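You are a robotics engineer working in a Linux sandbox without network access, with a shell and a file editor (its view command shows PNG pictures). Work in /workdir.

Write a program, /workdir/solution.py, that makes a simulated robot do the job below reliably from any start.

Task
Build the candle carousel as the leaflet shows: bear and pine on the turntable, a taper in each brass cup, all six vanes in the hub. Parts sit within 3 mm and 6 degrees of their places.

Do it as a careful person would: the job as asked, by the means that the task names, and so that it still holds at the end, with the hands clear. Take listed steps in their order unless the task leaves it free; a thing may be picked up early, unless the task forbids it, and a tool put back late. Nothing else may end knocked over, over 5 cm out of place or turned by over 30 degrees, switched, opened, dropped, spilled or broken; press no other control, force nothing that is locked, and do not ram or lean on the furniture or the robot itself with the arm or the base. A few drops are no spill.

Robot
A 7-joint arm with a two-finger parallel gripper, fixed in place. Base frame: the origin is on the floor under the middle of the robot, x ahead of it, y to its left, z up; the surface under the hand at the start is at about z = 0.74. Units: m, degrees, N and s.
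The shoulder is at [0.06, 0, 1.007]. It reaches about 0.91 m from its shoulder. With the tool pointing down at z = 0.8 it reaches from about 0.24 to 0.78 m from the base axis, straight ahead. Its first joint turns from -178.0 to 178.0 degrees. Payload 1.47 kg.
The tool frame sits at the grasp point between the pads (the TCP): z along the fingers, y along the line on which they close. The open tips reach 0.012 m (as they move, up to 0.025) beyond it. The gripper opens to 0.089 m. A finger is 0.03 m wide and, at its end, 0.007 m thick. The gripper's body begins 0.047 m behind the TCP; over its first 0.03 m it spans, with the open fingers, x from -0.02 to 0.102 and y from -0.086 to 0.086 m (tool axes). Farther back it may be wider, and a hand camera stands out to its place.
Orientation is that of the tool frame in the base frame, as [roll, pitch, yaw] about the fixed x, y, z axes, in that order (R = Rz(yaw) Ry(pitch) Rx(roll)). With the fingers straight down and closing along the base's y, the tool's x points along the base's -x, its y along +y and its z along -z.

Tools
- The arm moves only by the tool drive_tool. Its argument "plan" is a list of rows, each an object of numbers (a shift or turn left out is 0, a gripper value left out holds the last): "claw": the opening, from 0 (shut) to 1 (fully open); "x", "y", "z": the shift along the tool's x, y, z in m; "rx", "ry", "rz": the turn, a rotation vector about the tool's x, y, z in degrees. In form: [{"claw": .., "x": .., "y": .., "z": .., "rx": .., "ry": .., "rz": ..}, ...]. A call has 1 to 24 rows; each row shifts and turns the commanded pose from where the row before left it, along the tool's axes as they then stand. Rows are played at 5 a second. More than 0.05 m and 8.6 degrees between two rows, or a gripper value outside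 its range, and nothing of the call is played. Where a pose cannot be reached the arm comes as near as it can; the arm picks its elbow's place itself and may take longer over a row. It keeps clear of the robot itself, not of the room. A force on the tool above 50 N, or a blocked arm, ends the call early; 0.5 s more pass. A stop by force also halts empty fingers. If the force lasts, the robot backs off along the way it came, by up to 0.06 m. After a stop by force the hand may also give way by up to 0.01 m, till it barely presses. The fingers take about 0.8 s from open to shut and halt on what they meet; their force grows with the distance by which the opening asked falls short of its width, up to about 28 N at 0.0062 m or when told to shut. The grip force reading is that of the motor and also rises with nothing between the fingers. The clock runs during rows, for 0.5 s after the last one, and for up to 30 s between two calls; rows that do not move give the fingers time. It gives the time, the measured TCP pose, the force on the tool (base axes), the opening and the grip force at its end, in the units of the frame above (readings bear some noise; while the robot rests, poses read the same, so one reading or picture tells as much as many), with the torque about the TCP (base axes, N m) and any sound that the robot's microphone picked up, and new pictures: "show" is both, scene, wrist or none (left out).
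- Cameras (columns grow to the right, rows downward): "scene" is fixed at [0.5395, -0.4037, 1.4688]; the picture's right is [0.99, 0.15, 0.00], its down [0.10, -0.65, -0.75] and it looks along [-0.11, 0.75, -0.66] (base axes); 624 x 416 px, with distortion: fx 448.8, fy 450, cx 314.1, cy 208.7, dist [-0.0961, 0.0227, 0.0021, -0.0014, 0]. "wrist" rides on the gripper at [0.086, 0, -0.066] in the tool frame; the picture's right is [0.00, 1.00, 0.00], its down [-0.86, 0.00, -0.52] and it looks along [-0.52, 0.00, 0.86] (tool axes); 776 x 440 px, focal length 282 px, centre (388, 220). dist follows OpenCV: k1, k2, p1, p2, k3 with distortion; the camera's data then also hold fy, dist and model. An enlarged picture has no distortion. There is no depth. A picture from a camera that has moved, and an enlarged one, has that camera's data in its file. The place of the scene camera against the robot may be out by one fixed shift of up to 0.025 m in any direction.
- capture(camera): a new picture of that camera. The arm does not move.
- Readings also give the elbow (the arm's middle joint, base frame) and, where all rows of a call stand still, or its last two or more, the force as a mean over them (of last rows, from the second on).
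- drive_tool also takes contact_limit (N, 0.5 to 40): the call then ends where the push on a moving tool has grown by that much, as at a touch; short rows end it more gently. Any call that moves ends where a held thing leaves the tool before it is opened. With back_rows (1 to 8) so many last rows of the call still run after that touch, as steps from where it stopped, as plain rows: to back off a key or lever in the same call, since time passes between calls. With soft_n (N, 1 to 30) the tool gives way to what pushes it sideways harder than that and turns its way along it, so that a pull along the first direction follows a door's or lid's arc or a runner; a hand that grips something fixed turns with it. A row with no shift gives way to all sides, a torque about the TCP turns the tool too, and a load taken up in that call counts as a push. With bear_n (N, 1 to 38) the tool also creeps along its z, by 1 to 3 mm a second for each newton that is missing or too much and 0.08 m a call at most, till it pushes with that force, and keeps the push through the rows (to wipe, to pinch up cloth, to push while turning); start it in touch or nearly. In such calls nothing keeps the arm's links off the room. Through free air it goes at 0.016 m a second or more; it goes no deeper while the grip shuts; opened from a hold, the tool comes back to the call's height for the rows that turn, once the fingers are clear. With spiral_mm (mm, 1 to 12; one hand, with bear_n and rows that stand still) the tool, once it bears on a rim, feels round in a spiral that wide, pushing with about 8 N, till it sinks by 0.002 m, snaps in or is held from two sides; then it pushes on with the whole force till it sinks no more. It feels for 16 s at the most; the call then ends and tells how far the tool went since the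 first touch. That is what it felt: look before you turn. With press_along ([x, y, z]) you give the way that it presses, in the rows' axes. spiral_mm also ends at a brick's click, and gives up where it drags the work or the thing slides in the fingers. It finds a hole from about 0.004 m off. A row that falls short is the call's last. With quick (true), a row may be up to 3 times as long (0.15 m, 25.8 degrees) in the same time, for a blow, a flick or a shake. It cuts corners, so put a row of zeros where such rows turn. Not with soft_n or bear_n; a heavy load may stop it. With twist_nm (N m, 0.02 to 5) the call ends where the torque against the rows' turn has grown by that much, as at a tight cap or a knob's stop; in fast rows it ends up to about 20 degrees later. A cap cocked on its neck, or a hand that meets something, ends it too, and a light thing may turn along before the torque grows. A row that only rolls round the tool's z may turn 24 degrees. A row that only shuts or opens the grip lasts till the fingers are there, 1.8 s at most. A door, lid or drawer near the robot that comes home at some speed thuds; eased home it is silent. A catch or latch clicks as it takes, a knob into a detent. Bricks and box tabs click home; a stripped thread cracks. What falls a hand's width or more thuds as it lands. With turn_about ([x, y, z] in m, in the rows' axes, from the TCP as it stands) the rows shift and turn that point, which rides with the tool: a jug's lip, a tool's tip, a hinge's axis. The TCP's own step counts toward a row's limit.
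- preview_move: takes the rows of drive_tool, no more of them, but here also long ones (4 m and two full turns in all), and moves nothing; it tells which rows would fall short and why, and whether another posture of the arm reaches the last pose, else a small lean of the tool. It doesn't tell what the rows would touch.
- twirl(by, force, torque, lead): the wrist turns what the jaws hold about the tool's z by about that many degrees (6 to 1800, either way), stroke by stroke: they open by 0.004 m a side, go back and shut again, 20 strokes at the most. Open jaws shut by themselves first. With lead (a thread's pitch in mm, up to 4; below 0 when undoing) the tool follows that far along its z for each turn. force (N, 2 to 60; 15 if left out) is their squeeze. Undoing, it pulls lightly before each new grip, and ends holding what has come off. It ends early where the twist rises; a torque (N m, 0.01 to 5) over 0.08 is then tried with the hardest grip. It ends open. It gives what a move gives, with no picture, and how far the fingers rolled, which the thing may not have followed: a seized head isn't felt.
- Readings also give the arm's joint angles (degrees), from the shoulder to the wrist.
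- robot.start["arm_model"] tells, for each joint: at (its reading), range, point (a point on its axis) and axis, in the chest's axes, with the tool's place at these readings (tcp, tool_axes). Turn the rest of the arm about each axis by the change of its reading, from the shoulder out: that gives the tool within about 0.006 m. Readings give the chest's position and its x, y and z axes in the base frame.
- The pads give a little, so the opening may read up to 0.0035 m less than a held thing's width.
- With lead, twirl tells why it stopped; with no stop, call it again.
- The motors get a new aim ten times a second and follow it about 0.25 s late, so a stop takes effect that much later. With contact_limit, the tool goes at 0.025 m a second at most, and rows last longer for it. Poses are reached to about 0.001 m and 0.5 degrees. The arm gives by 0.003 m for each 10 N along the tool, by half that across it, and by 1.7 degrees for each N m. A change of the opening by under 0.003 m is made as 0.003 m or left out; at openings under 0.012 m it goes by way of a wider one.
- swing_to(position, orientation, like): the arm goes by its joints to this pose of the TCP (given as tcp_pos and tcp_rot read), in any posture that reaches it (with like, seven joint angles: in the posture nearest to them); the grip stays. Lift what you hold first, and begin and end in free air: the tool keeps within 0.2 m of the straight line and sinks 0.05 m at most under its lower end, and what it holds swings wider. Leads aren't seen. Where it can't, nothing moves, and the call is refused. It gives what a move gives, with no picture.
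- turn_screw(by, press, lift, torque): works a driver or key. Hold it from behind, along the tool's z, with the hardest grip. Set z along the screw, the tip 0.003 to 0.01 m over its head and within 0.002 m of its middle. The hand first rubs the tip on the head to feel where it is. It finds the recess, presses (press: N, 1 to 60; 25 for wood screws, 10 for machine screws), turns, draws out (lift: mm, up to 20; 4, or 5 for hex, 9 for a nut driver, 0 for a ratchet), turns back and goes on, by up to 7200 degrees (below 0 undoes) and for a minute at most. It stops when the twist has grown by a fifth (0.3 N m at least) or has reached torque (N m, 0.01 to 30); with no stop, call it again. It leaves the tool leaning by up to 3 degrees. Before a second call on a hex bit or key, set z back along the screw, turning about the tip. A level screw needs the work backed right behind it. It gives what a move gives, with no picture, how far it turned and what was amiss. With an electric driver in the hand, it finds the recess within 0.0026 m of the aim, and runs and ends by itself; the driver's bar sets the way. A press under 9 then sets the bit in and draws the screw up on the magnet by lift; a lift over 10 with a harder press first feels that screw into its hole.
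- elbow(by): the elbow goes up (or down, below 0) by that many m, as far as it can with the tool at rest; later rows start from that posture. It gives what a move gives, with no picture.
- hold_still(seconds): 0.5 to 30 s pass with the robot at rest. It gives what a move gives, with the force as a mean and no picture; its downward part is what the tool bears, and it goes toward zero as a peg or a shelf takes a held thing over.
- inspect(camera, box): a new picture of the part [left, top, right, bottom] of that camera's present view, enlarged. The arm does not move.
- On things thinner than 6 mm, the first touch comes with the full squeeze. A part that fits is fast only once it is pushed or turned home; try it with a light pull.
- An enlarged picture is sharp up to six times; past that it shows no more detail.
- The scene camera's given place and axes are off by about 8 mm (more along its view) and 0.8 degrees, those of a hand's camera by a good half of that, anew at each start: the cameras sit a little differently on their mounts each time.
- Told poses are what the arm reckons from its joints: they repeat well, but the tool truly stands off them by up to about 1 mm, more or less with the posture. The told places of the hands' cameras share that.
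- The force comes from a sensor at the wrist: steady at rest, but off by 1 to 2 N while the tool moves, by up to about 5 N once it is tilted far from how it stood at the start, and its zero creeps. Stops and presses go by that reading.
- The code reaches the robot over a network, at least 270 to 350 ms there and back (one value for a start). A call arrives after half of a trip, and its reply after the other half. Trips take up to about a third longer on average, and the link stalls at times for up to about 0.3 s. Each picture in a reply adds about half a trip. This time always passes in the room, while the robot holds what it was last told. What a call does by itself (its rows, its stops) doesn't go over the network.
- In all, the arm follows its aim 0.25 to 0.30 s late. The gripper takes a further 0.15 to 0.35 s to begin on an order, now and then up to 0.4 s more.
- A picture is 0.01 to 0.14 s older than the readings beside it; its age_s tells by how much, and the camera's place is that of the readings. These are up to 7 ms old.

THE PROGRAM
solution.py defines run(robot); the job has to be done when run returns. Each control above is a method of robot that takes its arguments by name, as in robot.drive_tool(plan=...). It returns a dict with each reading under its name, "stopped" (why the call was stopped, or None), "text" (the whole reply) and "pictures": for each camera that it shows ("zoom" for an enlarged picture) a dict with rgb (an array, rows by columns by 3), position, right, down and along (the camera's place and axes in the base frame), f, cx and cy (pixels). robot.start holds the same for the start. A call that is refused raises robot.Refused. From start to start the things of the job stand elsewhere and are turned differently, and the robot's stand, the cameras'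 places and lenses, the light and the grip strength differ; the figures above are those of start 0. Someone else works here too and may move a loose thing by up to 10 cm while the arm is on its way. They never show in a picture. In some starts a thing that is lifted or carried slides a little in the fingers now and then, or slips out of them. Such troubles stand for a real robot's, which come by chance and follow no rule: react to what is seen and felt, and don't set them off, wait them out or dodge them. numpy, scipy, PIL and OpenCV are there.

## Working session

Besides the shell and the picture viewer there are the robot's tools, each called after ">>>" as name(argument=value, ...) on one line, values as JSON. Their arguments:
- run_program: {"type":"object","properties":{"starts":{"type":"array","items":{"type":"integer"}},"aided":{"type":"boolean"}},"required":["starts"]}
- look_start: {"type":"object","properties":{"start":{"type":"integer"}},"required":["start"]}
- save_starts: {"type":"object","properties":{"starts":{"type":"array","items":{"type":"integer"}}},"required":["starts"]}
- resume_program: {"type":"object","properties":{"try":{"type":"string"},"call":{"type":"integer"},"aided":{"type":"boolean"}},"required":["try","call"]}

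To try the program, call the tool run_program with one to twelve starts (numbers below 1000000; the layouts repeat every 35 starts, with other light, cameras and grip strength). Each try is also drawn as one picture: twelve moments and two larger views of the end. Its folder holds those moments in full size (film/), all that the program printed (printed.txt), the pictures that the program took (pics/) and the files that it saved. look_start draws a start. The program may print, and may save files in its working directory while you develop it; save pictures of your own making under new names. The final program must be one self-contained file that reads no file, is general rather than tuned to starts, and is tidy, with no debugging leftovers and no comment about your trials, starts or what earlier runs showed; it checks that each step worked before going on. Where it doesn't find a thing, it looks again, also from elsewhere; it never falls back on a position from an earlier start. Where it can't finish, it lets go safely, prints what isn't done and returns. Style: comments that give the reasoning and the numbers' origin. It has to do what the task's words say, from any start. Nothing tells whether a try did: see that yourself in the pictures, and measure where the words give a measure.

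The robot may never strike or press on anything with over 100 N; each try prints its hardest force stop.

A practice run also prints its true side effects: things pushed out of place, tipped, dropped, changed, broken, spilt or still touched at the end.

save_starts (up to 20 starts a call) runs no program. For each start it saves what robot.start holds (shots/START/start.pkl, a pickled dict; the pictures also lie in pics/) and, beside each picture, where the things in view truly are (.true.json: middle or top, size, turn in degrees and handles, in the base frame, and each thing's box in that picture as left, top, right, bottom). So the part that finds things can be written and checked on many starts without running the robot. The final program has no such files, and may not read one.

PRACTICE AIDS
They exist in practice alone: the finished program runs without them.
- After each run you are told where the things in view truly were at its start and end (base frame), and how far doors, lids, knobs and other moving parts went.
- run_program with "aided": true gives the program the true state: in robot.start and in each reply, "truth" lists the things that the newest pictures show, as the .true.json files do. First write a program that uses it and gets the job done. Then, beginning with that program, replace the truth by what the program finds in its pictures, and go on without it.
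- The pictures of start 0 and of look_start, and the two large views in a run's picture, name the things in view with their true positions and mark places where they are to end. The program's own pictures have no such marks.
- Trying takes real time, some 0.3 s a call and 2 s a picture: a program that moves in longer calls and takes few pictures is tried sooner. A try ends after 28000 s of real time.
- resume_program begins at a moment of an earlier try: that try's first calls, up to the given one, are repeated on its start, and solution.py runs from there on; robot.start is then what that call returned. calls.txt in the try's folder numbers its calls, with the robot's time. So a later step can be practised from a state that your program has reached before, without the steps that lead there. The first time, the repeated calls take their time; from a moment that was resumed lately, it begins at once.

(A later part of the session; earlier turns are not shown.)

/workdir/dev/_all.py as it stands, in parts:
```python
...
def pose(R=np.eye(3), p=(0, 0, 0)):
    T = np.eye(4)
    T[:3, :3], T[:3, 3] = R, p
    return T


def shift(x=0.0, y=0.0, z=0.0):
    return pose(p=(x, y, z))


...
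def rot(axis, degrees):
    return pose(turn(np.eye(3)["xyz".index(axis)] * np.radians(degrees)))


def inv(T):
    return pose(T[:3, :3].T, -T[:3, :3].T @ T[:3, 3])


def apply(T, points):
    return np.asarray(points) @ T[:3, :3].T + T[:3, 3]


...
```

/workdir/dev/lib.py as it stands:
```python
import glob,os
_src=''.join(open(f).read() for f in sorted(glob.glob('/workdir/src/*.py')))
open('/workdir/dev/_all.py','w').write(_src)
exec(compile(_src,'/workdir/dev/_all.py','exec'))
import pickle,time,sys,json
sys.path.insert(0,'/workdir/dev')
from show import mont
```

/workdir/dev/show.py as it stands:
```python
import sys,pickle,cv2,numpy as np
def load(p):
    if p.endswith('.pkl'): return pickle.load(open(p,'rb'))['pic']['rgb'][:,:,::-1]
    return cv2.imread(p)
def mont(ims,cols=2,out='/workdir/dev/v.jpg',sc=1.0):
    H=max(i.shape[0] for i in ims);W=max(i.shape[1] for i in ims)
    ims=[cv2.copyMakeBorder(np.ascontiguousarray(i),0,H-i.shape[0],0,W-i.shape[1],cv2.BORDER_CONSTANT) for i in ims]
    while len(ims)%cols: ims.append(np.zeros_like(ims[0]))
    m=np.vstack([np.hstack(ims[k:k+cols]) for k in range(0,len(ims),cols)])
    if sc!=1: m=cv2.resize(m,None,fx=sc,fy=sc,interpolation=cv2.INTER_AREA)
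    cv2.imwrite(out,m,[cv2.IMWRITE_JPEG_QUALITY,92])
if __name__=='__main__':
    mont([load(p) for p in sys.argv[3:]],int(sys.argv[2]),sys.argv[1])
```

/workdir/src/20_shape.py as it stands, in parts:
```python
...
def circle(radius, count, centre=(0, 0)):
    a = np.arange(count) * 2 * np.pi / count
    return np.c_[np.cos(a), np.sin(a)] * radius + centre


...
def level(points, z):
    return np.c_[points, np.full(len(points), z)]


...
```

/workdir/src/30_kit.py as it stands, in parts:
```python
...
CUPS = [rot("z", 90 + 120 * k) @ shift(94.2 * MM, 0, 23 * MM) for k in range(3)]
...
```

View /workdir/dev/v.jpg

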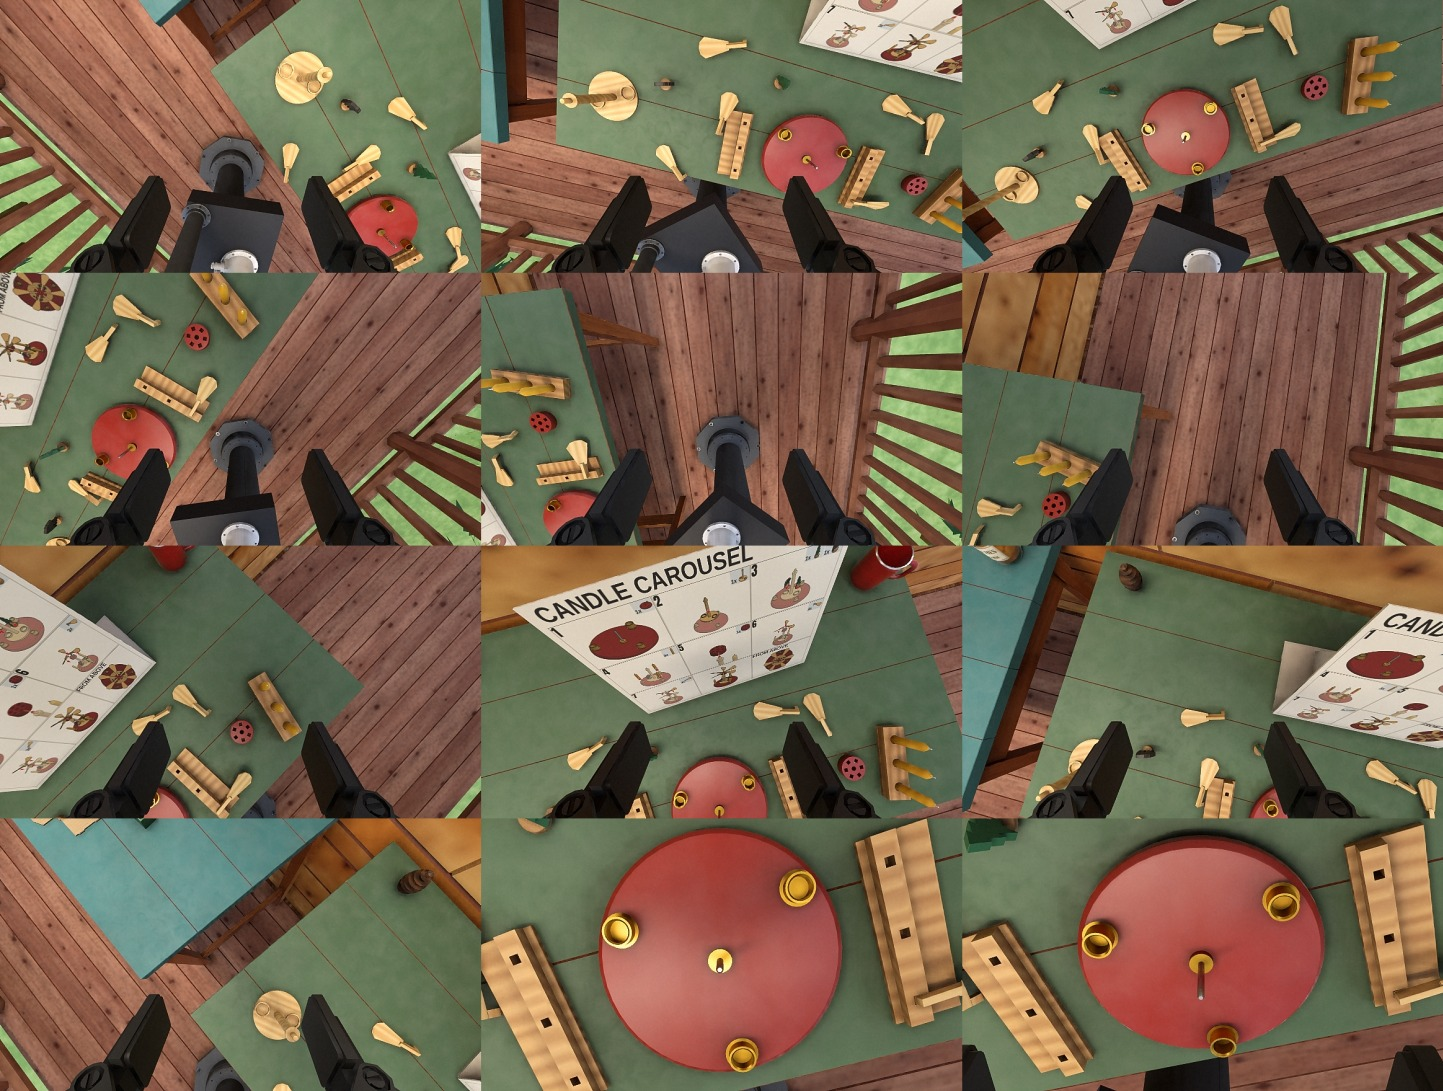

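>>> run_program(starts=[2,4,7,9,12,16,22,30,5], aided=true)

```text
start 2: the program ran to its end; ended at 80 s after 52 calls; force stops 0; side effects: none; picture: runs/015_start2/film.png
truly, at the start (base frame, m): carousel base middle [0.349, 0.347, 0.779], turned 136.0 degrees; carousel turntable middle [-0.055, 0.593, 0.815], turned 108.0 degrees; fretwork bear middle [0.066, 0.647, 0.762], turned 85.0 degrees; fretwork pine middle [0.155, 0.727, 0.774], turned 68.0 degrees; beeswax taper middle [0.546, -0.02, 0.788], turned -47.0 degrees; beeswax taper middle [0.586, 0.018, 0.788], turned -47.0 degrees; beeswax taper middle [0.626, 0.055, 0.788], turned -47.0 degrees; vane hub middle [0.77, 0.023, 0.749], turned -143.0 degrees; carousel vane middle [0.095, 0.426, 0.763], turned 137.0 degrees; carousel vane middle [0.204, 0.628, 0.747], turned 107.0 degrees; carousel vane middle [0.184, 0.521, 0.763], turned 137.0 degrees; carousel vane middle [0.557, 0.1, 0.747], turned 39.0 degrees; carousel vane middle [0.446, 0.122, 0.749], turned 38.0 degrees; carousel vane middle [0.544, 0.28, 0.747], turned 82.0 degrees; vane holder middle [0.168, 0.446, 0.752], turned 137.0 degrees
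truly, at the end (base frame, m): carousel base middle [0.349, 0.347, 0.779], turned 136.0 degrees; carousel turntable middle [-0.055, 0.593, 0.815], turned 108.0 degrees; fretwork bear middle [0.066, 0.647, 0.762], turned 85.0 degrees; fretwork pine middle [0.155, 0.727, 0.774], turned 68.0 degrees; beeswax taper middle [0.546, -0.02, 0.788], turned -47.0 degrees; beeswax taper middle [0.586, 0.018, 0.788], turned -47.0 degrees; beeswax taper middle [0.626, 0.055, 0.788], turned -47.0 degrees; vane hub middle [0.77, 0.023, 0.749], turned -143.0 degrees; carousel vane middle [0.095, 0.426, 0.763], turned 137.0 degrees; carousel vane middle [0.204, 0.628, 0.747], turned 107.0 degrees; carousel vane middle [0.184, 0.521, 0.763], turned 137.0 degrees; carousel vane middle [0.557, 0.1, 0.747], turned 39.0 degrees; carousel vane middle [0.446, 0.122, 0.749], turned 38.0 degrees; carousel vane middle [0.544, 0.28, 0.747], turned 82.0 degrees; candle block middle [0.586, 0.018, 0.751], turned 43.0 degrees; vane holder middle [0.428, 0.173, 0.752], turned -45.0 degrees
unreach [0.44911856 0.07829347 1.04904554]
unreach [0.34107261 0.08883642 1.04904554]
25

start 4: the program ran to its end; ended at 90 s after 58 calls; force stops 0; side effects: none; picture: runs/015_start4/film.png
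truly, at the start (base frame, m): carousel base middle [0.407, 0.01, 0.779], turned -87.0 degrees; carousel turntable middle [0.29, 0.511, 0.815], turned 8.0 degrees; fretwork bear middle [0.546, 0.462, 0.762], turned -18.0 degrees; fretwork pine middle [0.426, 0.423, 0.774], turned 102.0 degrees; beeswax taper middle [0.309, -0.461, 0.788], turned -80.0 degrees; beeswax taper middle [0.363, -0.452, 0.788], turned -80.0 degrees; beeswax taper middle [0.417, -0.442, 0.788], turned -80.0 degrees; vane hub middle [0.414, -0.354, 0.749], turned -3.0 degrees; carousel vane middle [0.465, 0.268, 0.751], turned -121.0 degrees; carousel vane middle [0.326, 0.218, 0.756], turned -160.0 degrees; carousel vane middle [0.587, 0.368, 0.747], turned 5.0 degrees; carousel vane middle [0.317, -0.284, 0.747], turned -81.0 degrees; carousel vane middle [0.592, -0.159, 0.747], turned -90.0 degrees; carousel vane middle [0.46, -0.237, 0.751], turned 114.0 degrees; vane holder middle [0.388, -0.177, 0.752], turned -97.0 degrees; candle block middle [0.363, -0.452, 0.751], turned 10.0 degrees
truly, at the end (base frame, m): carousel base middle [0.407, 0.01, 0.779], turned -87.0 degrees; carousel turntable middle [0.29, 0.511, 0.815], turned 8.0 degrees; fretwork bear middle [0.546, 0.462, 0.762], turned -18.0 degrees; fretwork pine middle [0.426, 0.423, 0.774], turned 102.0 degrees; beeswax taper middle [0.309, -0.461, 0.788], turned -80.0 degrees; beeswax taper middle [0.363, -0.452, 0.788], turned -80.0 degrees; beeswax taper middle [0.417, -0.442, 0.788], turned -80.0 degrees; vane hub middle [0.414, -0.354, 0.749], turned -3.0 degrees; carousel vane middle [0.465, 0.268, 0.751], turned -121.0 degrees; carousel vane middle [0.326, 0.218, 0.756], turned -160.0 degrees; carousel vane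 middle [0.587, 0.368, 0.747], turned 5.0 degrees; carousel vane middle [0.317, -0.284, 0.747], turned -81.0 degrees; carousel vane middle [0.592, -0.159, 0.747], turned -90.0 degrees; carousel vane middle [0.46, -0.237, 0.751], turned 114.0 degrees; candle block middle [0.363, -0.452, 0.751], turned 10.0 degrees; vane holder middle [0.388, -0.177, 0.752], turned -97.0 degrees
unreach [0.39228467 0.00957593 1.05231262]
unreach [0.40475648 0.08785007 1.05828715]
unreach [ 0.40924352 -0.06785007  1.05828715]
unreach [0.37322962 0.20727293 1.04904554]
unreach [0.24088806 0.1482466  1.04904554]
unreach [ 0.2431628  -0.20240559  1.04904554]
unreach [ 0.36532663 -0.18090603  1.04904554]
26

start 7: the program ran to its end; ended at 70 s after 50 calls; force stops 0; side effects: none; picture: runs/015_start7/film.png
truly, at the start (base frame, m): carousel base middle [0.334, 0.207, 0.779], turned 49.0 degrees; carousel turntable middle [0.032, 0.522, 0.815], turned 57.0 degrees; fretwork bear middle [0.329, 0.586, 0.762], turned 105.0 degrees; fretwork pine middle [0.377, 0.525, 0.774], turned -72.0 degrees; beeswax taper middle [0.688, -0.012, 0.788], turned -67.0 degrees; beeswax taper middle [0.738, 0.01, 0.788], turned -67.0 degrees; beeswax taper middle [0.789, 0.031, 0.788], turned -67.0 degrees; vane hub middle [0.602, -0.057, 0.749], turned -27.0 degrees; carousel vane middle [0.13, 0.425, 0.747], turned 20.0 degrees; carousel vane middle [0.206, 0.751, 0.747], turned 72.0 degrees; carousel vane middle [0.289, 0.425, 0.751], turned -161.0 degrees; carousel vane middle [0.468, 0.007, 0.763], turned -49.0 degrees; carousel vane middle [0.702, 0.159, 0.747], turned -7.0 degrees; carousel vane middle [0.617, 0.249, 0.747], turned -94.0 degrees; vane holder middle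 [0.243, 0.358, 0.752], turned 135.0 degrees
truly, at the end (base frame, m): carousel base middle [0.334, 0.207, 0.779], turned 49.0 degrees; carousel turntable middle [0.032, 0.522, 0.815], turned 57.0 degrees; fretwork bear middle [0.329, 0.586, 0.762], turned 105.0 degrees; fretwork pine middle [0.377, 0.525, 0.774], turned -72.0 degrees; beeswax taper middle [0.688, -0.012, 0.788], turned -67.0 degrees; beeswax taper middle [0.738, 0.01, 0.788], turned -67.0 degrees; beeswax taper middle [0.789, 0.031, 0.788], turned -67.0 degrees; vane hub middle [0.602, -0.057, 0.749], turned -27.0 degrees; carousel vane middle [0.13, 0.425, 0.747], turned 20.0 degrees; carousel vane middle [0.206, 0.751, 0.747], turned 72.0 degrees; carousel vane middle [0.289, 0.425, 0.751], turned -161.0 degrees; carousel vane middle [0.468, 0.007, 0.763], turned -49.0 degrees; carousel vane middle [0.702, 0.159, 0.747], turned -7.0 degrees; carousel vane middle [0.617, 0.249, 0.747], turned -94.0 degrees; candle block middle [0.738, 0.01, 0.751], turned 23.0 degrees; vane holder middle [0.492, 0.079, 0.752], turned -49.0 degrees
unreach [0.32225379 0.19812604 1.05231262]
unreach [0.28705313 0.26914224 1.05828715]
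unreach [0.38094687 0.14485776 1.05828715]
unreach [0.11211614 0.3164194  1.04904554]
unreach [0.05614145 0.87097569 1.03546479]
unreach [0.389893   0.8060919  1.03546479]
unreach [0.2368012  0.32812449 1.04904554]
23

start 9: the program ran to its end; ended at 92 s after 57 calls; force stops 0; side effects: none; picture: runs/015_start9/film.png
truly, at the start (base frame, m): carousel base middle [0.38, 0.37, 0.779], turned -46.0 degrees; carousel turntable middle [0.004, 0.707, 0.815], turned 113.0 degrees; fretwork bear middle [0.16, 0.576, 0.762], turned 173.0 degrees; fretwork pine middle [0.455, 0.526, 0.774], turned 66.0 degrees; beeswax taper middle [0.671, 0.073, 0.788], turned -54.0 degrees; beeswax taper middle [0.716, 0.105, 0.788], turned -54.0 degrees; beeswax taper middle [0.76, 0.138, 0.788], turned -54.0 degrees; vane hub middle [0.541, 0.029, 0.749], turned -54.0 degrees; carousel vane middle [0.264, 0.259, 0.747], turned -53.0 degrees; carousel vane middle [0.225, 0.492, 0.757], turned -121.0 degrees; carousel vane middle [0.131, 0.82, 0.747], turned 123.0 degrees; carousel vane middle [0.442, 0.117, 0.749], turned -8.0 degrees; carousel vane middle [0.524, 0.198, 0.751], turned 167.0 degrees; carousel vane middle [0.59, 0.298, 0.747], turned 124.0 degrees; vane holder middle [0.463, 0.208, 0.752], turned -45.0 degrees
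truly, at the end (base frame, m): carousel base middle [0.38, 0.37, 0.779], turned -46.0 degrees; carousel turntable middle [0.004, 0.707, 0.815], turned 113.0 degrees; fretwork bear middle [0.16, 0.576, 0.762], turned 173.0 degrees; fretwork pine middle [0.455, 0.526, 0.774], turned 66.0 degrees; beeswax taper middle [0.671, 0.073, 0.788], turned -54.0 degrees; beeswax taper middle [0.716, 0.105, 0.788], turned -54.0 degrees; beeswax taper middle [0.76, 0.138, 0.788], turned -54.0 degrees; vane hub middle [0.541, 0.029, 0.749], turned -54.0 degrees; carousel vane middle [0.264, 0.259, 0.747], turned -53.0 degrees; carousel vane middle [0.225, 0.492, 0.757], turned -121.0 degrees; carousel vane middle [0.131, 0.82, 0.747], turned 123.0 degrees; carousel vane middle [0.442, 0.117, 0.749], turned -8.0 degrees; carousel vane middle [0.524, 0.198, 0.751], turned 167.0 degrees; carousel vane middle [0.59, 0.298, 0.747], turned 124.0 degrees; candle block middle [0.716, 0.105, 0.751], turned 36.0 degrees; enamel mug middle [1.055, 0.269, 0.783], turned -75.0 degrees
unreach [0.48702962 0.493753   1.07354913]
unreach [0.19590959 0.17255189 1.04904554]
unreach [0.19001038 0.38766733 1.04904554]
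unreach [-0.03067405  0.92350484  1.03546479]
unreach [0.30805857 0.89417555 1.03546479]
unreach [0.3367811  0.08477327 1.04904554]
unreach [0.42278646 0.15480974 1.04904554]
26

start 12: the program ran to its end; ended at 84 s after 55 calls; force stops 0; side effects: none; picture: runs/015_start12/film.png
truly, at the start (base frame, m): carousel base middle [0.486, 0.338, 0.779], turned 135.0 degrees; carousel turntable middle [0.107, 0.535, 0.815], turned 130.0 degrees; fretwork bear middle [0.127, 0.684, 0.762], turned 166.0 degrees; fretwork pine middle [0.263, 0.673, 0.774], turned -74.0 degrees; beeswax taper middle [0.678, -0.109, 0.788], turned -40.0 degrees; beeswax taper middle [0.713, -0.067, 0.788], turned -40.0 degrees; beeswax taper middle [0.748, -0.024, 0.788], turned -40.0 degrees; vane hub middle [0.601, -0.025, 0.749], turned -42.0 degrees; carousel vane middle [0.259, 0.408, 0.763], turned 135.0 degrees; carousel vane middle [0.305, 0.454, 0.763], turned 135.0 degrees; carousel vane middle [0.313, 0.587, 0.747], turned -30.0 degrees; carousel vane middle [0.425, 0.098, 0.754], turned 90.0 degrees; carousel vane middle [0.642, 0.223, 0.747], turned 103.0 degrees; carousel vane middle [0.656, 0.061, 0.747], turned -35.0 degrees; vane holder middle [0.534, 0.138, 0.752], turned -45.0 degrees; candle block middle [0.713, -0.067, 0.751], turned 50.0 degrees
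truly, at the end (base frame, m): carousel base middle [0.486, 0.338, 0.779], turned 135.0 degrees; carousel turntable middle [0.107, 0.535, 0.815], turned 130.0 degrees; fretwork bear middle [0.127, 0.684, 0.762], turned 166.0 degrees; fretwork pine middle [0.263, 0.673, 0.774], turned -74.0 degrees; beeswax taper middle [0.678, -0.109, 0.788], turned -40.0 degrees; beeswax taper middle [0.713, -0.067, 0.788], turned -40.0 degrees; beeswax taper middle [0.748, -0.024, 0.788], turned -40.0 degrees; vane hub middle [0.601, -0.025, 0.749], turned -42.0 degrees; carousel vane middle [0.259, 0.408, 0.763], turned 135.0 degrees; carousel vane middle [0.305, 0.454, 0.763], turned 135.0 degrees; carousel vane middle [0.313, 0.587, 0.747], turned -30.0 degrees; carousel vane middle [0.425, 0.098, 0.754], turned 90.0 degrees; carousel vane middle [0.642, 0.223, 0.747], turned 103.0 degrees; carousel vane middle [0.656, 0.061, 0.747], turned -35.0 degrees; candle block middle [0.713, -0.067, 0.751], turned 50.0 degrees; vane holder middle [0.534, 0.138, 0.752], turned -45.0 degrees
unreach [0.61417243 0.4396955  1.07354913]
unreach [0.31872057 0.0694647  1.04904554]
25

start 16: the program ran to its end; ended at 79 s after 49 calls; force stops 0; side effects: none; picture: runs/015_start16/film.png
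truly, at the start (base frame, m): carousel base middle [0.472, 0.315, 0.779], turned -46.0 degrees; carousel turntable middle [0.291, 0.775, 0.815], turned 96.0 degrees; fretwork bear middle [0.221, 0.61, 0.762], turned 27.0 degrees; fretwork pine middle [0.463, 0.534, 0.774], turned 107.0 degrees; beeswax taper middle [0.726, 0.052, 0.788], turned -42.0 degrees; beeswax taper middle [0.764, 0.092, 0.788], turned -42.0 degrees; beeswax taper middle [0.801, 0.133, 0.788], turned -42.0 degrees; vane hub middle [0.766, 0.324, 0.749], turned 116.0 degrees; carousel vane middle [0.231, 0.427, 0.763], turned 130.0 degrees; carousel vane middle [0.281, 0.469, 0.763], turned 130.0 degrees; carousel vane middle [0.331, 0.51, 0.763], turned 130.0 degrees; carousel vane middle [0.535, 0.088, 0.749], turned 7.0 degrees; carousel vane middle [0.713, 0.248, 0.747], turned -69.0 degrees; carousel vane middle [0.64, 0.154, 0.749], turned -147.0 degrees; vane holder middle [0.58, 0.167, 0.752], turned -47.0 degrees
truly, at the end (base frame, m): carousel base middle [0.472, 0.315, 0.779], turned -46.0 degrees; carousel turntable middle [0.291, 0.775, 0.815], turned 96.0 degrees; fretwork bear middle [0.221, 0.61, 0.762], turned 27.0 degrees; fretwork pine middle [0.463, 0.534, 0.774], turned 107.0 degrees; beeswax taper middle [0.726, 0.052, 0.788], turned -42.0 degrees; beeswax taper middle [0.764, 0.092, 0.788], turned -42.0 degrees; beeswax taper middle [0.801, 0.133, 0.788], turned -42.0 degrees; vane hub middle [0.766, 0.324, 0.749], turned 116.0 degrees; carousel vane middle [0.231, 0.427, 0.763], turned 130.0 degrees; carousel vane middle [0.281, 0.469, 0.763], turned 130.0 degrees; carousel vane middle [0.331, 0.51, 0.763], turned 130.0 degrees; carousel vane middle [0.535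, 0.088, 0.749], turned 7.0 degrees; carousel vane middle [0.713, 0.248, 0.747], turned -69.0 degrees; carousel vane middle [0.64, 0.154, 0.749], turned -147.0 degrees; candle block middle [0.764, 0.092, 0.751], turned 48.0 degrees; vane holder middle [0.58, 0.167, 0.752], turned -47.0 degrees
unreach [0.60197848 0.41437675 1.07354913]
unreach [0.42679768 0.0679541  1.04904554]
22

start 22: the program ran to its end; ended at 83 s after 56 calls; force stops 0; side effects: none; picture: runs/015_start22/film.png
truly, at the start (base frame, m): carousel base middle [0.412, 0.257, 0.779], turned -46.0 degrees; carousel turntable middle [0.189, 0.583, 0.815], turned -39.0 degrees; fretwork bear middle [0.283, 0.683, 0.762], turned 166.0 degrees; fretwork pine middle [0.394, 0.625, 0.774], turned -12.0 degrees; beeswax taper middle [0.754, -0.059, 0.788], turned -14.0 degrees; beeswax taper middle [0.768, -0.006, 0.788], turned -14.0 degrees; beeswax taper middle [0.782, 0.047, 0.788], turned -14.0 degrees; vane hub middle [0.622, 0.016, 0.749], turned 141.0 degrees; carousel vane middle [0.228, 0.361, 0.752], turned 38.0 degrees; carousel vane middle [0.316, 0.465, 0.748], turned -17.0 degrees; carousel vane middle [0.496, 0.459, 0.747], turned -54.0 degrees; carousel vane middle [0.516, 0.064, 0.763], turned -45.0 degrees; carousel vane middle [0.562, 0.11, 0.763], turned -45.0 degrees; carousel vane middle [0.695, 0.232, 0.747], turned 17.0 degrees; vane holder middle [0.534, 0.138, 0.752], turned -45.0 degrees; candle block middle [0.768, -0.006, 0.751], turned 76.0 degrees
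truly, at the end (base frame, m): carousel base middle [0.412, 0.257, 0.779], turned -46.0 degrees; carousel turntable middle [0.189, 0.583, 0.815], turned -39.0 degrees; fretwork bear middle [0.283, 0.683, 0.762], turned 166.0 degrees; beeswax taper middle [0.754, -0.059, 0.788], turned -14.0 degrees; beeswax taper middle [0.768, -0.006, 0.788], turned -14.0 degrees; beeswax taper middle [0.782, 0.047, 0.788], turned -14.0 degrees; vane hub middle [0.622, 0.016, 0.749], turned 141.0 degrees; carousel vane middle [0.228, 0.361, 0.752], turned 38.0 degrees; carousel vane middle [0.316, 0.465, 0.748], turned -17.0 degrees; carousel vane middle [0.496, 0.459, 0.747], turned -54.0 degrees; carousel vane middle [0.516, 0.064, 0.763], turned -45.0 degrees; carousel vane middle [0.562, 0.11, 0.763], turned -45.0 degrees; carousel vane middle [0.695, 0.232, 0.747], turned 17.0 degrees; candle block middle [0.768, -0.006, 0.751], turned 76.0 degrees; enamel mug middle [1.126, 0.198, 0.783], turned -75.0 degrees; vane holder middle [0.534, 0.138, 0.752], turned -45.0 degrees
unreach [0.18157012 0.26123104 1.04904554]
unreach [0.26292817 0.3686     1.04904554]
25

start 30: the program ran to its end; ended at 81 s after 56 calls; force stops 0; side effects: none; picture: runs/015_start30/film.png
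truly, at the start (base frame, m): carousel base middle [0.393, 0.039, 0.779], turned -87.0 degrees; carousel turntable middle [0.339, 0.476, 0.815], turned -114.0 degrees; fretwork bear middle [0.5, 0.563, 0.762], turned 109.0 degrees; fretwork pine middle [0.515, 0.427, 0.774], turned 72.0 degrees; beeswax taper middle [0.404, -0.389, 0.788], turned -89.0 degrees; beeswax taper middle [0.459, -0.388, 0.788], turned -89.0 degrees; beeswax taper middle [0.514, -0.387, 0.788], turned -89.0 degrees; vane hub middle [0.564, -0.303, 0.749], turned 161.0 degrees; carousel vane middle [0.553, 0.235, 0.747], turned -156.0 degrees; carousel vane middle [0.353, 0.273, 0.763], turned 101.0 degrees; carousel vane middle [0.63, 0.339, 0.747], turned 165.0 degrees; carousel vane middle [0.575, -0.17, 0.747], turned -125.0 degrees; carousel vane middle [0.306, -0.22, 0.753], turned 120.0 degrees; carousel vane middle [0.565, -0.028, 0.747], turned 87.0 degrees; vane holder middle [0.36, 0.234, 0.752], turned 101.0 degrees; carousel leaflet middle [0.767, 0.022, 0.873], turned -98.0 degrees
truly, at the end (base frame, m): carousel base middle [0.393, 0.039, 0.779], turned -87.0 degrees; carousel turntable middle [0.339, 0.476, 0.815], turned -114.0 degrees; fretwork bear middle [0.5, 0.563, 0.762], turned 109.0 degrees; fretwork pine middle [0.515, 0.427, 0.774], turned 72.0 degrees; beeswax taper middle [0.404, -0.389, 0.788], turned -89.0 degrees; beeswax taper middle [0.459, -0.388, 0.788], turned -89.0 degrees; beeswax taper middle [0.514, -0.387, 0.788], turned -89.0 degrees; vane hub middle [0.564, -0.303, 0.749], turned 161.0 degrees; carousel vane middle [0.553, 0.235, 0.747], turned -156.0 degrees; carousel vane middle [0.353, 0.273, 0.763], turned 101.0 degrees; carousel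 vane middle [0.63, 0.339, 0.747], turned 165.0 degrees; carousel vane middle [0.575, -0.17, 0.747], turned -125.0 degrees; carousel vane middle [0.306, -0.22, 0.753], turned 120.0 degrees; carousel vane middle [0.565, -0.028, 0.747], turned 87.0 degrees; carousel leaflet middle [0.767, 0.022, 0.873], turned -98.0 degrees; candle block middle [0.459, -0.388, 0.751], turned 1.0 degrees
unreach [0.3783785  0.03728757 1.05231262]
unreach [0.38394056 0.11635369 1.05828715]
unreach [ 0.40205944 -0.03835369  1.05828715]
unreach [ 0.22397357 -0.14664303  1.04904554]
unreach [ 0.45512523 -0.02190793  1.04904554]
25

start 5: the program ran to its end; ended at 87 s after 56 calls; force stops 0; side effects: none; picture: runs/015_start5/film.png
truly, at the start (base frame, m): carousel base middle [0.513, 0.307, 0.779], turned -46.0 degrees; carousel turntable middle [0.127, 0.559, 0.815], turned -40.0 degrees; fretwork bear middle [0.287, 0.623, 0.762], turned -38.0 degrees; fretwork pine middle [0.277, 0.538, 0.774], turned 92.0 degrees; beeswax taper middle [0.742, -0.063, 0.788], turned -45.0 degrees; beeswax taper middle [0.781, -0.024, 0.788], turned -45.0 degrees; beeswax taper middle [0.82, 0.014, 0.788], turned -45.0 degrees; vane hub middle [0.923, -0.015, 0.749], turned -125.0 degrees; carousel vane middle [0.248, 0.418, 0.747], turned -154.0 degrees; carousel vane middle [0.479, 0.515, 0.747], turned 45.0 degrees; carousel vane middle [0.421, 0.561, 0.747], turned 49.0 degrees; carousel vane middle [0.638, 0.013, 0.747], turned -62.0 degrees; carousel vane middle [0.628, 0.13, 0.763], turned -43.0 degrees; carousel vane middle [0.765, 0.144, 0.747], turned -32.0 degrees; vane holder middle [0.35, 0.393, 0.752], turned 135.0 degrees
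truly, at the end (base frame, m): carousel base middle [0.513, 0.307, 0.779], turned -46.0 degrees; carousel turntable middle [0.127, 0.559, 0.815], turned -40.0 degrees; fretwork bear middle [0.287, 0.623, 0.762], turned -38.0 degrees; fretwork pine middle [0.277, 0.538, 0.774], turned 92.0 degrees; beeswax taper middle [0.742, -0.063, 0.788], turned -45.0 degrees; beeswax taper middle [0.781, -0.024, 0.788], turned -45.0 degrees; beeswax taper middle [0.82, 0.014, 0.788], turned -45.0 degrees; vane hub middle [0.923, -0.015, 0.749], turned -125.0 degrees; carousel vane middle [0.248, 0.418, 0.747], turned -154.0 degrees; carousel vane middle [0.479, 0.515, 0.747], turned 45.0 degrees; carousel vane middle [0.421, 0.561, 0.747], turned 49.0 degrees; carousel vane middle [0.638, 0.013, 0.747], turned -62.0 degrees; carousel vane middle [0.628, 0.13, 0.763], turned -43.0 degrees; carousel vane middle [0.765, 0.144, 0.747], turned -32.0 degrees; vane holder middle [0.599, 0.157, 0.752], turned -43.0 degrees; candle block middle [0.781, -0.024, 0.751], turned 45.0 degrees
unreach [0.6484427  0.39879009 1.07354913]
unreach [0.20286199 0.31763995 1.04904554]
unreach [0.81834772 0.32840654 1.03546479]
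unreach [ 0.88638967 -0.0047155   1.03546479]
26
```

```bash
cd /workdir; python -c "
import sys,glob; sys.path.insert(0,'dev')
from show import *
mont([pickle.load(open(f,'rb'))[0][2]['pic']['rgb'][:,:,::-1] for f in sorted(glob.glob('runs/015*/data.pkl'))],3,'dev/v.jpg',0.62)"
```

```text
(no output)
```

View /workdir/dev/v.jpg

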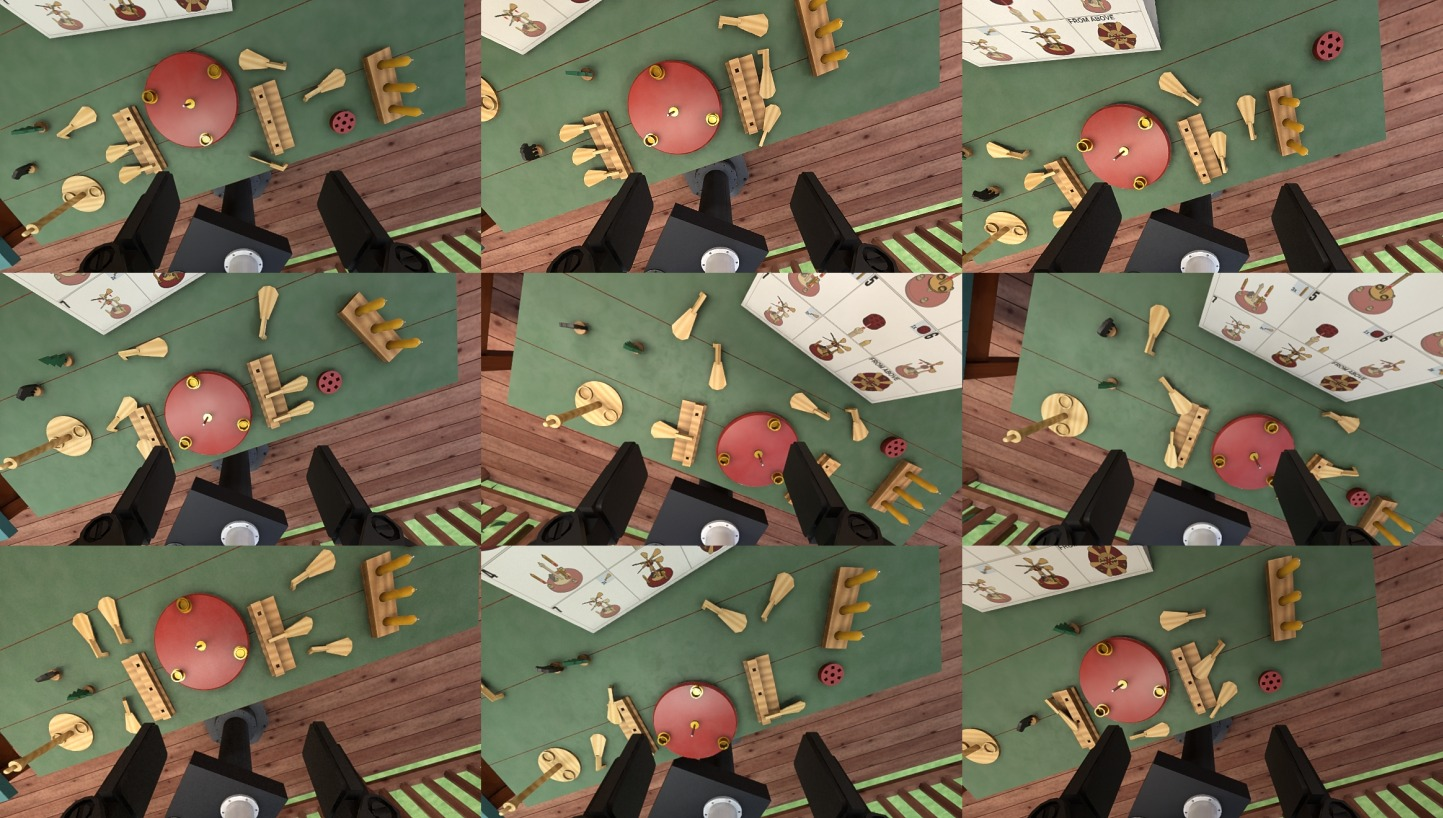

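```bash
cd /workdir/dev; cat > t2.py <<'E'
from lib import *
np.set_printoptions(precision=2,suppress=True,linewidth=170)
S={}
def feat(rgb):
    l=np.log(cv2.GaussianBlur(rgb.astype(np.float32),(0,0),0.7)+6); return np.dstack([l[...,0]-l[...,1],l[...,2]-l[...,1],l[...,1]])
for f in sorted(glob.glob('../runs/01[45]*/data.pkl')):
    o,tr=pickle.load(open(f,'rb')); F=[feat(d['pic']['rgb']) for d in o[:10]]
    A=np.concatenate([x[::4,::4].reshape(-1,3) for x in F]); g=A[(A[:,0]<-0.12)&(A[:,1]<-0.08)]; ref=np.median(g,0); print(f[8:19],ref,[round(float(np.median(x[...,2][(x[...,0]<-.12)&(x[...,1]<-.08)])),2) for x in F])
    for d,x in zip(o[:10],F):
        c=d['pic']; C=pose(np.array([c['right'],c['down'],c['along']]).T,c['position'])
        def at(name,P):
            X=apply(inv(C),np.atleast_2d(P)); uv=(X[:,:2]/X[:,2:]*c['f']+(c['cx'],c['cy'])).astype(int)
            for u,v in uv:
                if 5<u<770 and 5<v<270: S.setdefault(name,[]).append(x[v,u]-ref)
        for t in tr:
            T=shift(*t['centre'][:2],.74)@rot('z',t['yaw']); n=t['name']
            if 'base' in n: at('base',apply(T,level(circle(.06,12),.022))); at('table',apply(T,level(circle(.128,5),0))); at('cup',[apply(T@c_,(0,0,.01)) for c_ in CUPS])
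            if 'hub' in n: at('hub',apply(T,level(circle(.010,4),.018)))
            if 'turnt' in n: at('disc',apply(T,level(circle(.045,8),.006))); at('shaft',apply(T,(0,0,.07))); at('table',apply(T,level(circle(.075,8),0)))
            if 'taper' in n: at('taper',apply(T,(0,0,.055)))
            if 'pine' in n: at('pine',apply(T,(0,0,.035)))
            if 'bear' in n: at('bear',apply(T,(-.004,0,.034)))
            if 'holder' in n: at('holder',apply(T,[(x_,y,.012) for x_ in(-.015,.015) for y in(-.04,.04)]))
            if 'block' in n: at('block',apply(T,[(x_,y,.022) for x_ in(-.027,.027) for y in(-.015,.015)]))
            if 'carousel vane' in n: at('vane',apply(T,(.025,0,t['centre'][2]-.742)))
            if 'leaflet' in n: at('leaf',apply(T,[(x_,-.07,.05) for x_ in np.arange(-.2,.2,.02)]))
        at('floor',[(0.1,0.25,0),(0.3,-0.3,0),(0.2,0.1,0)])
for k,v in S.items(): print(k,len(v),*np.percentile(v,[8,25,50,75,92],axis=0).T)
E
python t2.py
```

```text
014_start33 [-0.16 -0.28  4.77] [4.94, 4.84, 4.73, 4.78, 4.8, 4.71, 4.63, 4.7, 4.76, 4.82]
015_start12 [-0.2  -0.25  4.74] [4.83, 4.89, 4.73, 4.69, 4.73, 4.7, 4.66, 4.71, 4.83, 4.73]
015_start16 [-0.17 -0.27  4.83] [4.88, 4.88, 4.85, 4.84, 4.88, 4.75, 4.81, 4.76, 4.76, 4.84]
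015_start2/ [-0.17 -0.26  4.82] [4.84, 4.84, 4.8, 4.76, 4.81, 4.76, 4.82, 4.76, 4.93, 4.85]
015_start22 [-0.2  -0.23  4.81] [4.82, 4.92, 4.8, 4.85, 4.77, 4.78, 4.73, 4.74, 4.8, 4.88]
015_start30 [-0.16 -0.25  4.79] [4.98, 4.81, 4.85, 4.68, 4.72, 4.51, 4.7, 4.79, 4.86, 5.03]
015_start4/ [-0.19 -0.24  4.74] [4.95, 4.81, 4.77, 4.71, 4.64, 4.6, 4.72, 4.83, 4.78, 5.2]
015_start5/ [-0.16 -0.28  4.75] [4.89, 4.83, 4.82, 4.67, 4.76, 4.69, 4.63, 4.68, 4.73, 4.75]
015_start7/ [-0.21 -0.25  4.71] [4.83, 4.7, 4.75, 4.69, 4.73, 4.65, 4.54, 4.61, 4.78, 4.74]
015_start9/ [-0.16 -0.28  4.66] [4.78, 4.67, 4.6, 4.57, 4.71, 4.57, 4.52, 4.61, 4.72, 4.77]
disc 192 [0.28 0.33 0.36 0.38 0.42] [-0.22 -0.15 -0.12 -0.09 -0.05] [0.24 0.45 0.56 0.63 0.68]
shaft 23 [0.36 0.4  0.42 0.46 0.49] [-0.36 -0.33 -0.22 -0.18 -0.1 ] [-0.14 -0.1   0.02  0.21  0.51]
table 301 [-0.    0.01  0.03  0.05  0.3 ] [-0.05 -0.02 -0.    0.01  0.03] [-0.25 -0.05  0.08  0.2   0.25]
bear 30 [0.2  0.23 0.26 0.29 0.34] [-0.03  0.09  0.14  0.17  0.19] [-1.18 -0.85 -0.56 -0.35 -0.15]
vane 157 [0.33 0.35 0.36 0.39 0.4 ] [-0.2  -0.18 -0.14 -0.11 -0.08] [0.33 0.41 0.49 0.55 0.63]
floor 120 [0.01 0.05 0.41 0.56 0.65] [-0.11  0.01  0.05  0.17  0.28] [-0.68 -0.36 -0.14  0.04  0.18]
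base 207 [0.6  0.7  0.84 0.93 1.11] [0.12 0.17 0.19 0.22 0.27] [-0.57 -0.38 -0.22 -0.01  0.16]
cup 49 [0.21 0.36 0.49 0.54 0.81] [-1.42 -1.05 -0.89 -0.63 -0.25] [-0.93 -0.36  0.01  0.57  0.74]
pine 46 [-0.45 -0.36 -0.24  0.5   0.58] [-0.23 -0.19 -0.14 -0.09 -0.01] [-1.36 -0.76 -0.56 -0.36 -0.21]
holder 158 [0.38 0.41 0.44 0.46 0.51] [-0.22 -0.15 -0.12 -0.1  -0.08] [-0.24  0.15  0.33  0.41  0.51]
leaf 642 [0.2  0.2  0.21 0.33 0.48] [-0.13  0.13  0.18  0.2   0.21] [-0.44  0.2   0.56  0.64  0.68]
taper 88 [0.43 0.44 0.48 0.53 0.56] [-1.22 -1.15 -0.93 -0.82 -0.67] [-0.13 -0.05  0.06  0.16  0.26]
hub 115 [0.78 0.88 0.99 1.21 1.5 ] [0.07 0.13 0.18 0.28 0.31] [-2.02 -0.87 -0.63 -0.39 -0.24]
block 133 [0.44 0.45 0.48 0.49 0.51] [-0.61 -0.19 -0.15 -0.13 -0.11] [-0.08  0.01  0.07  0.16  0.24]
```

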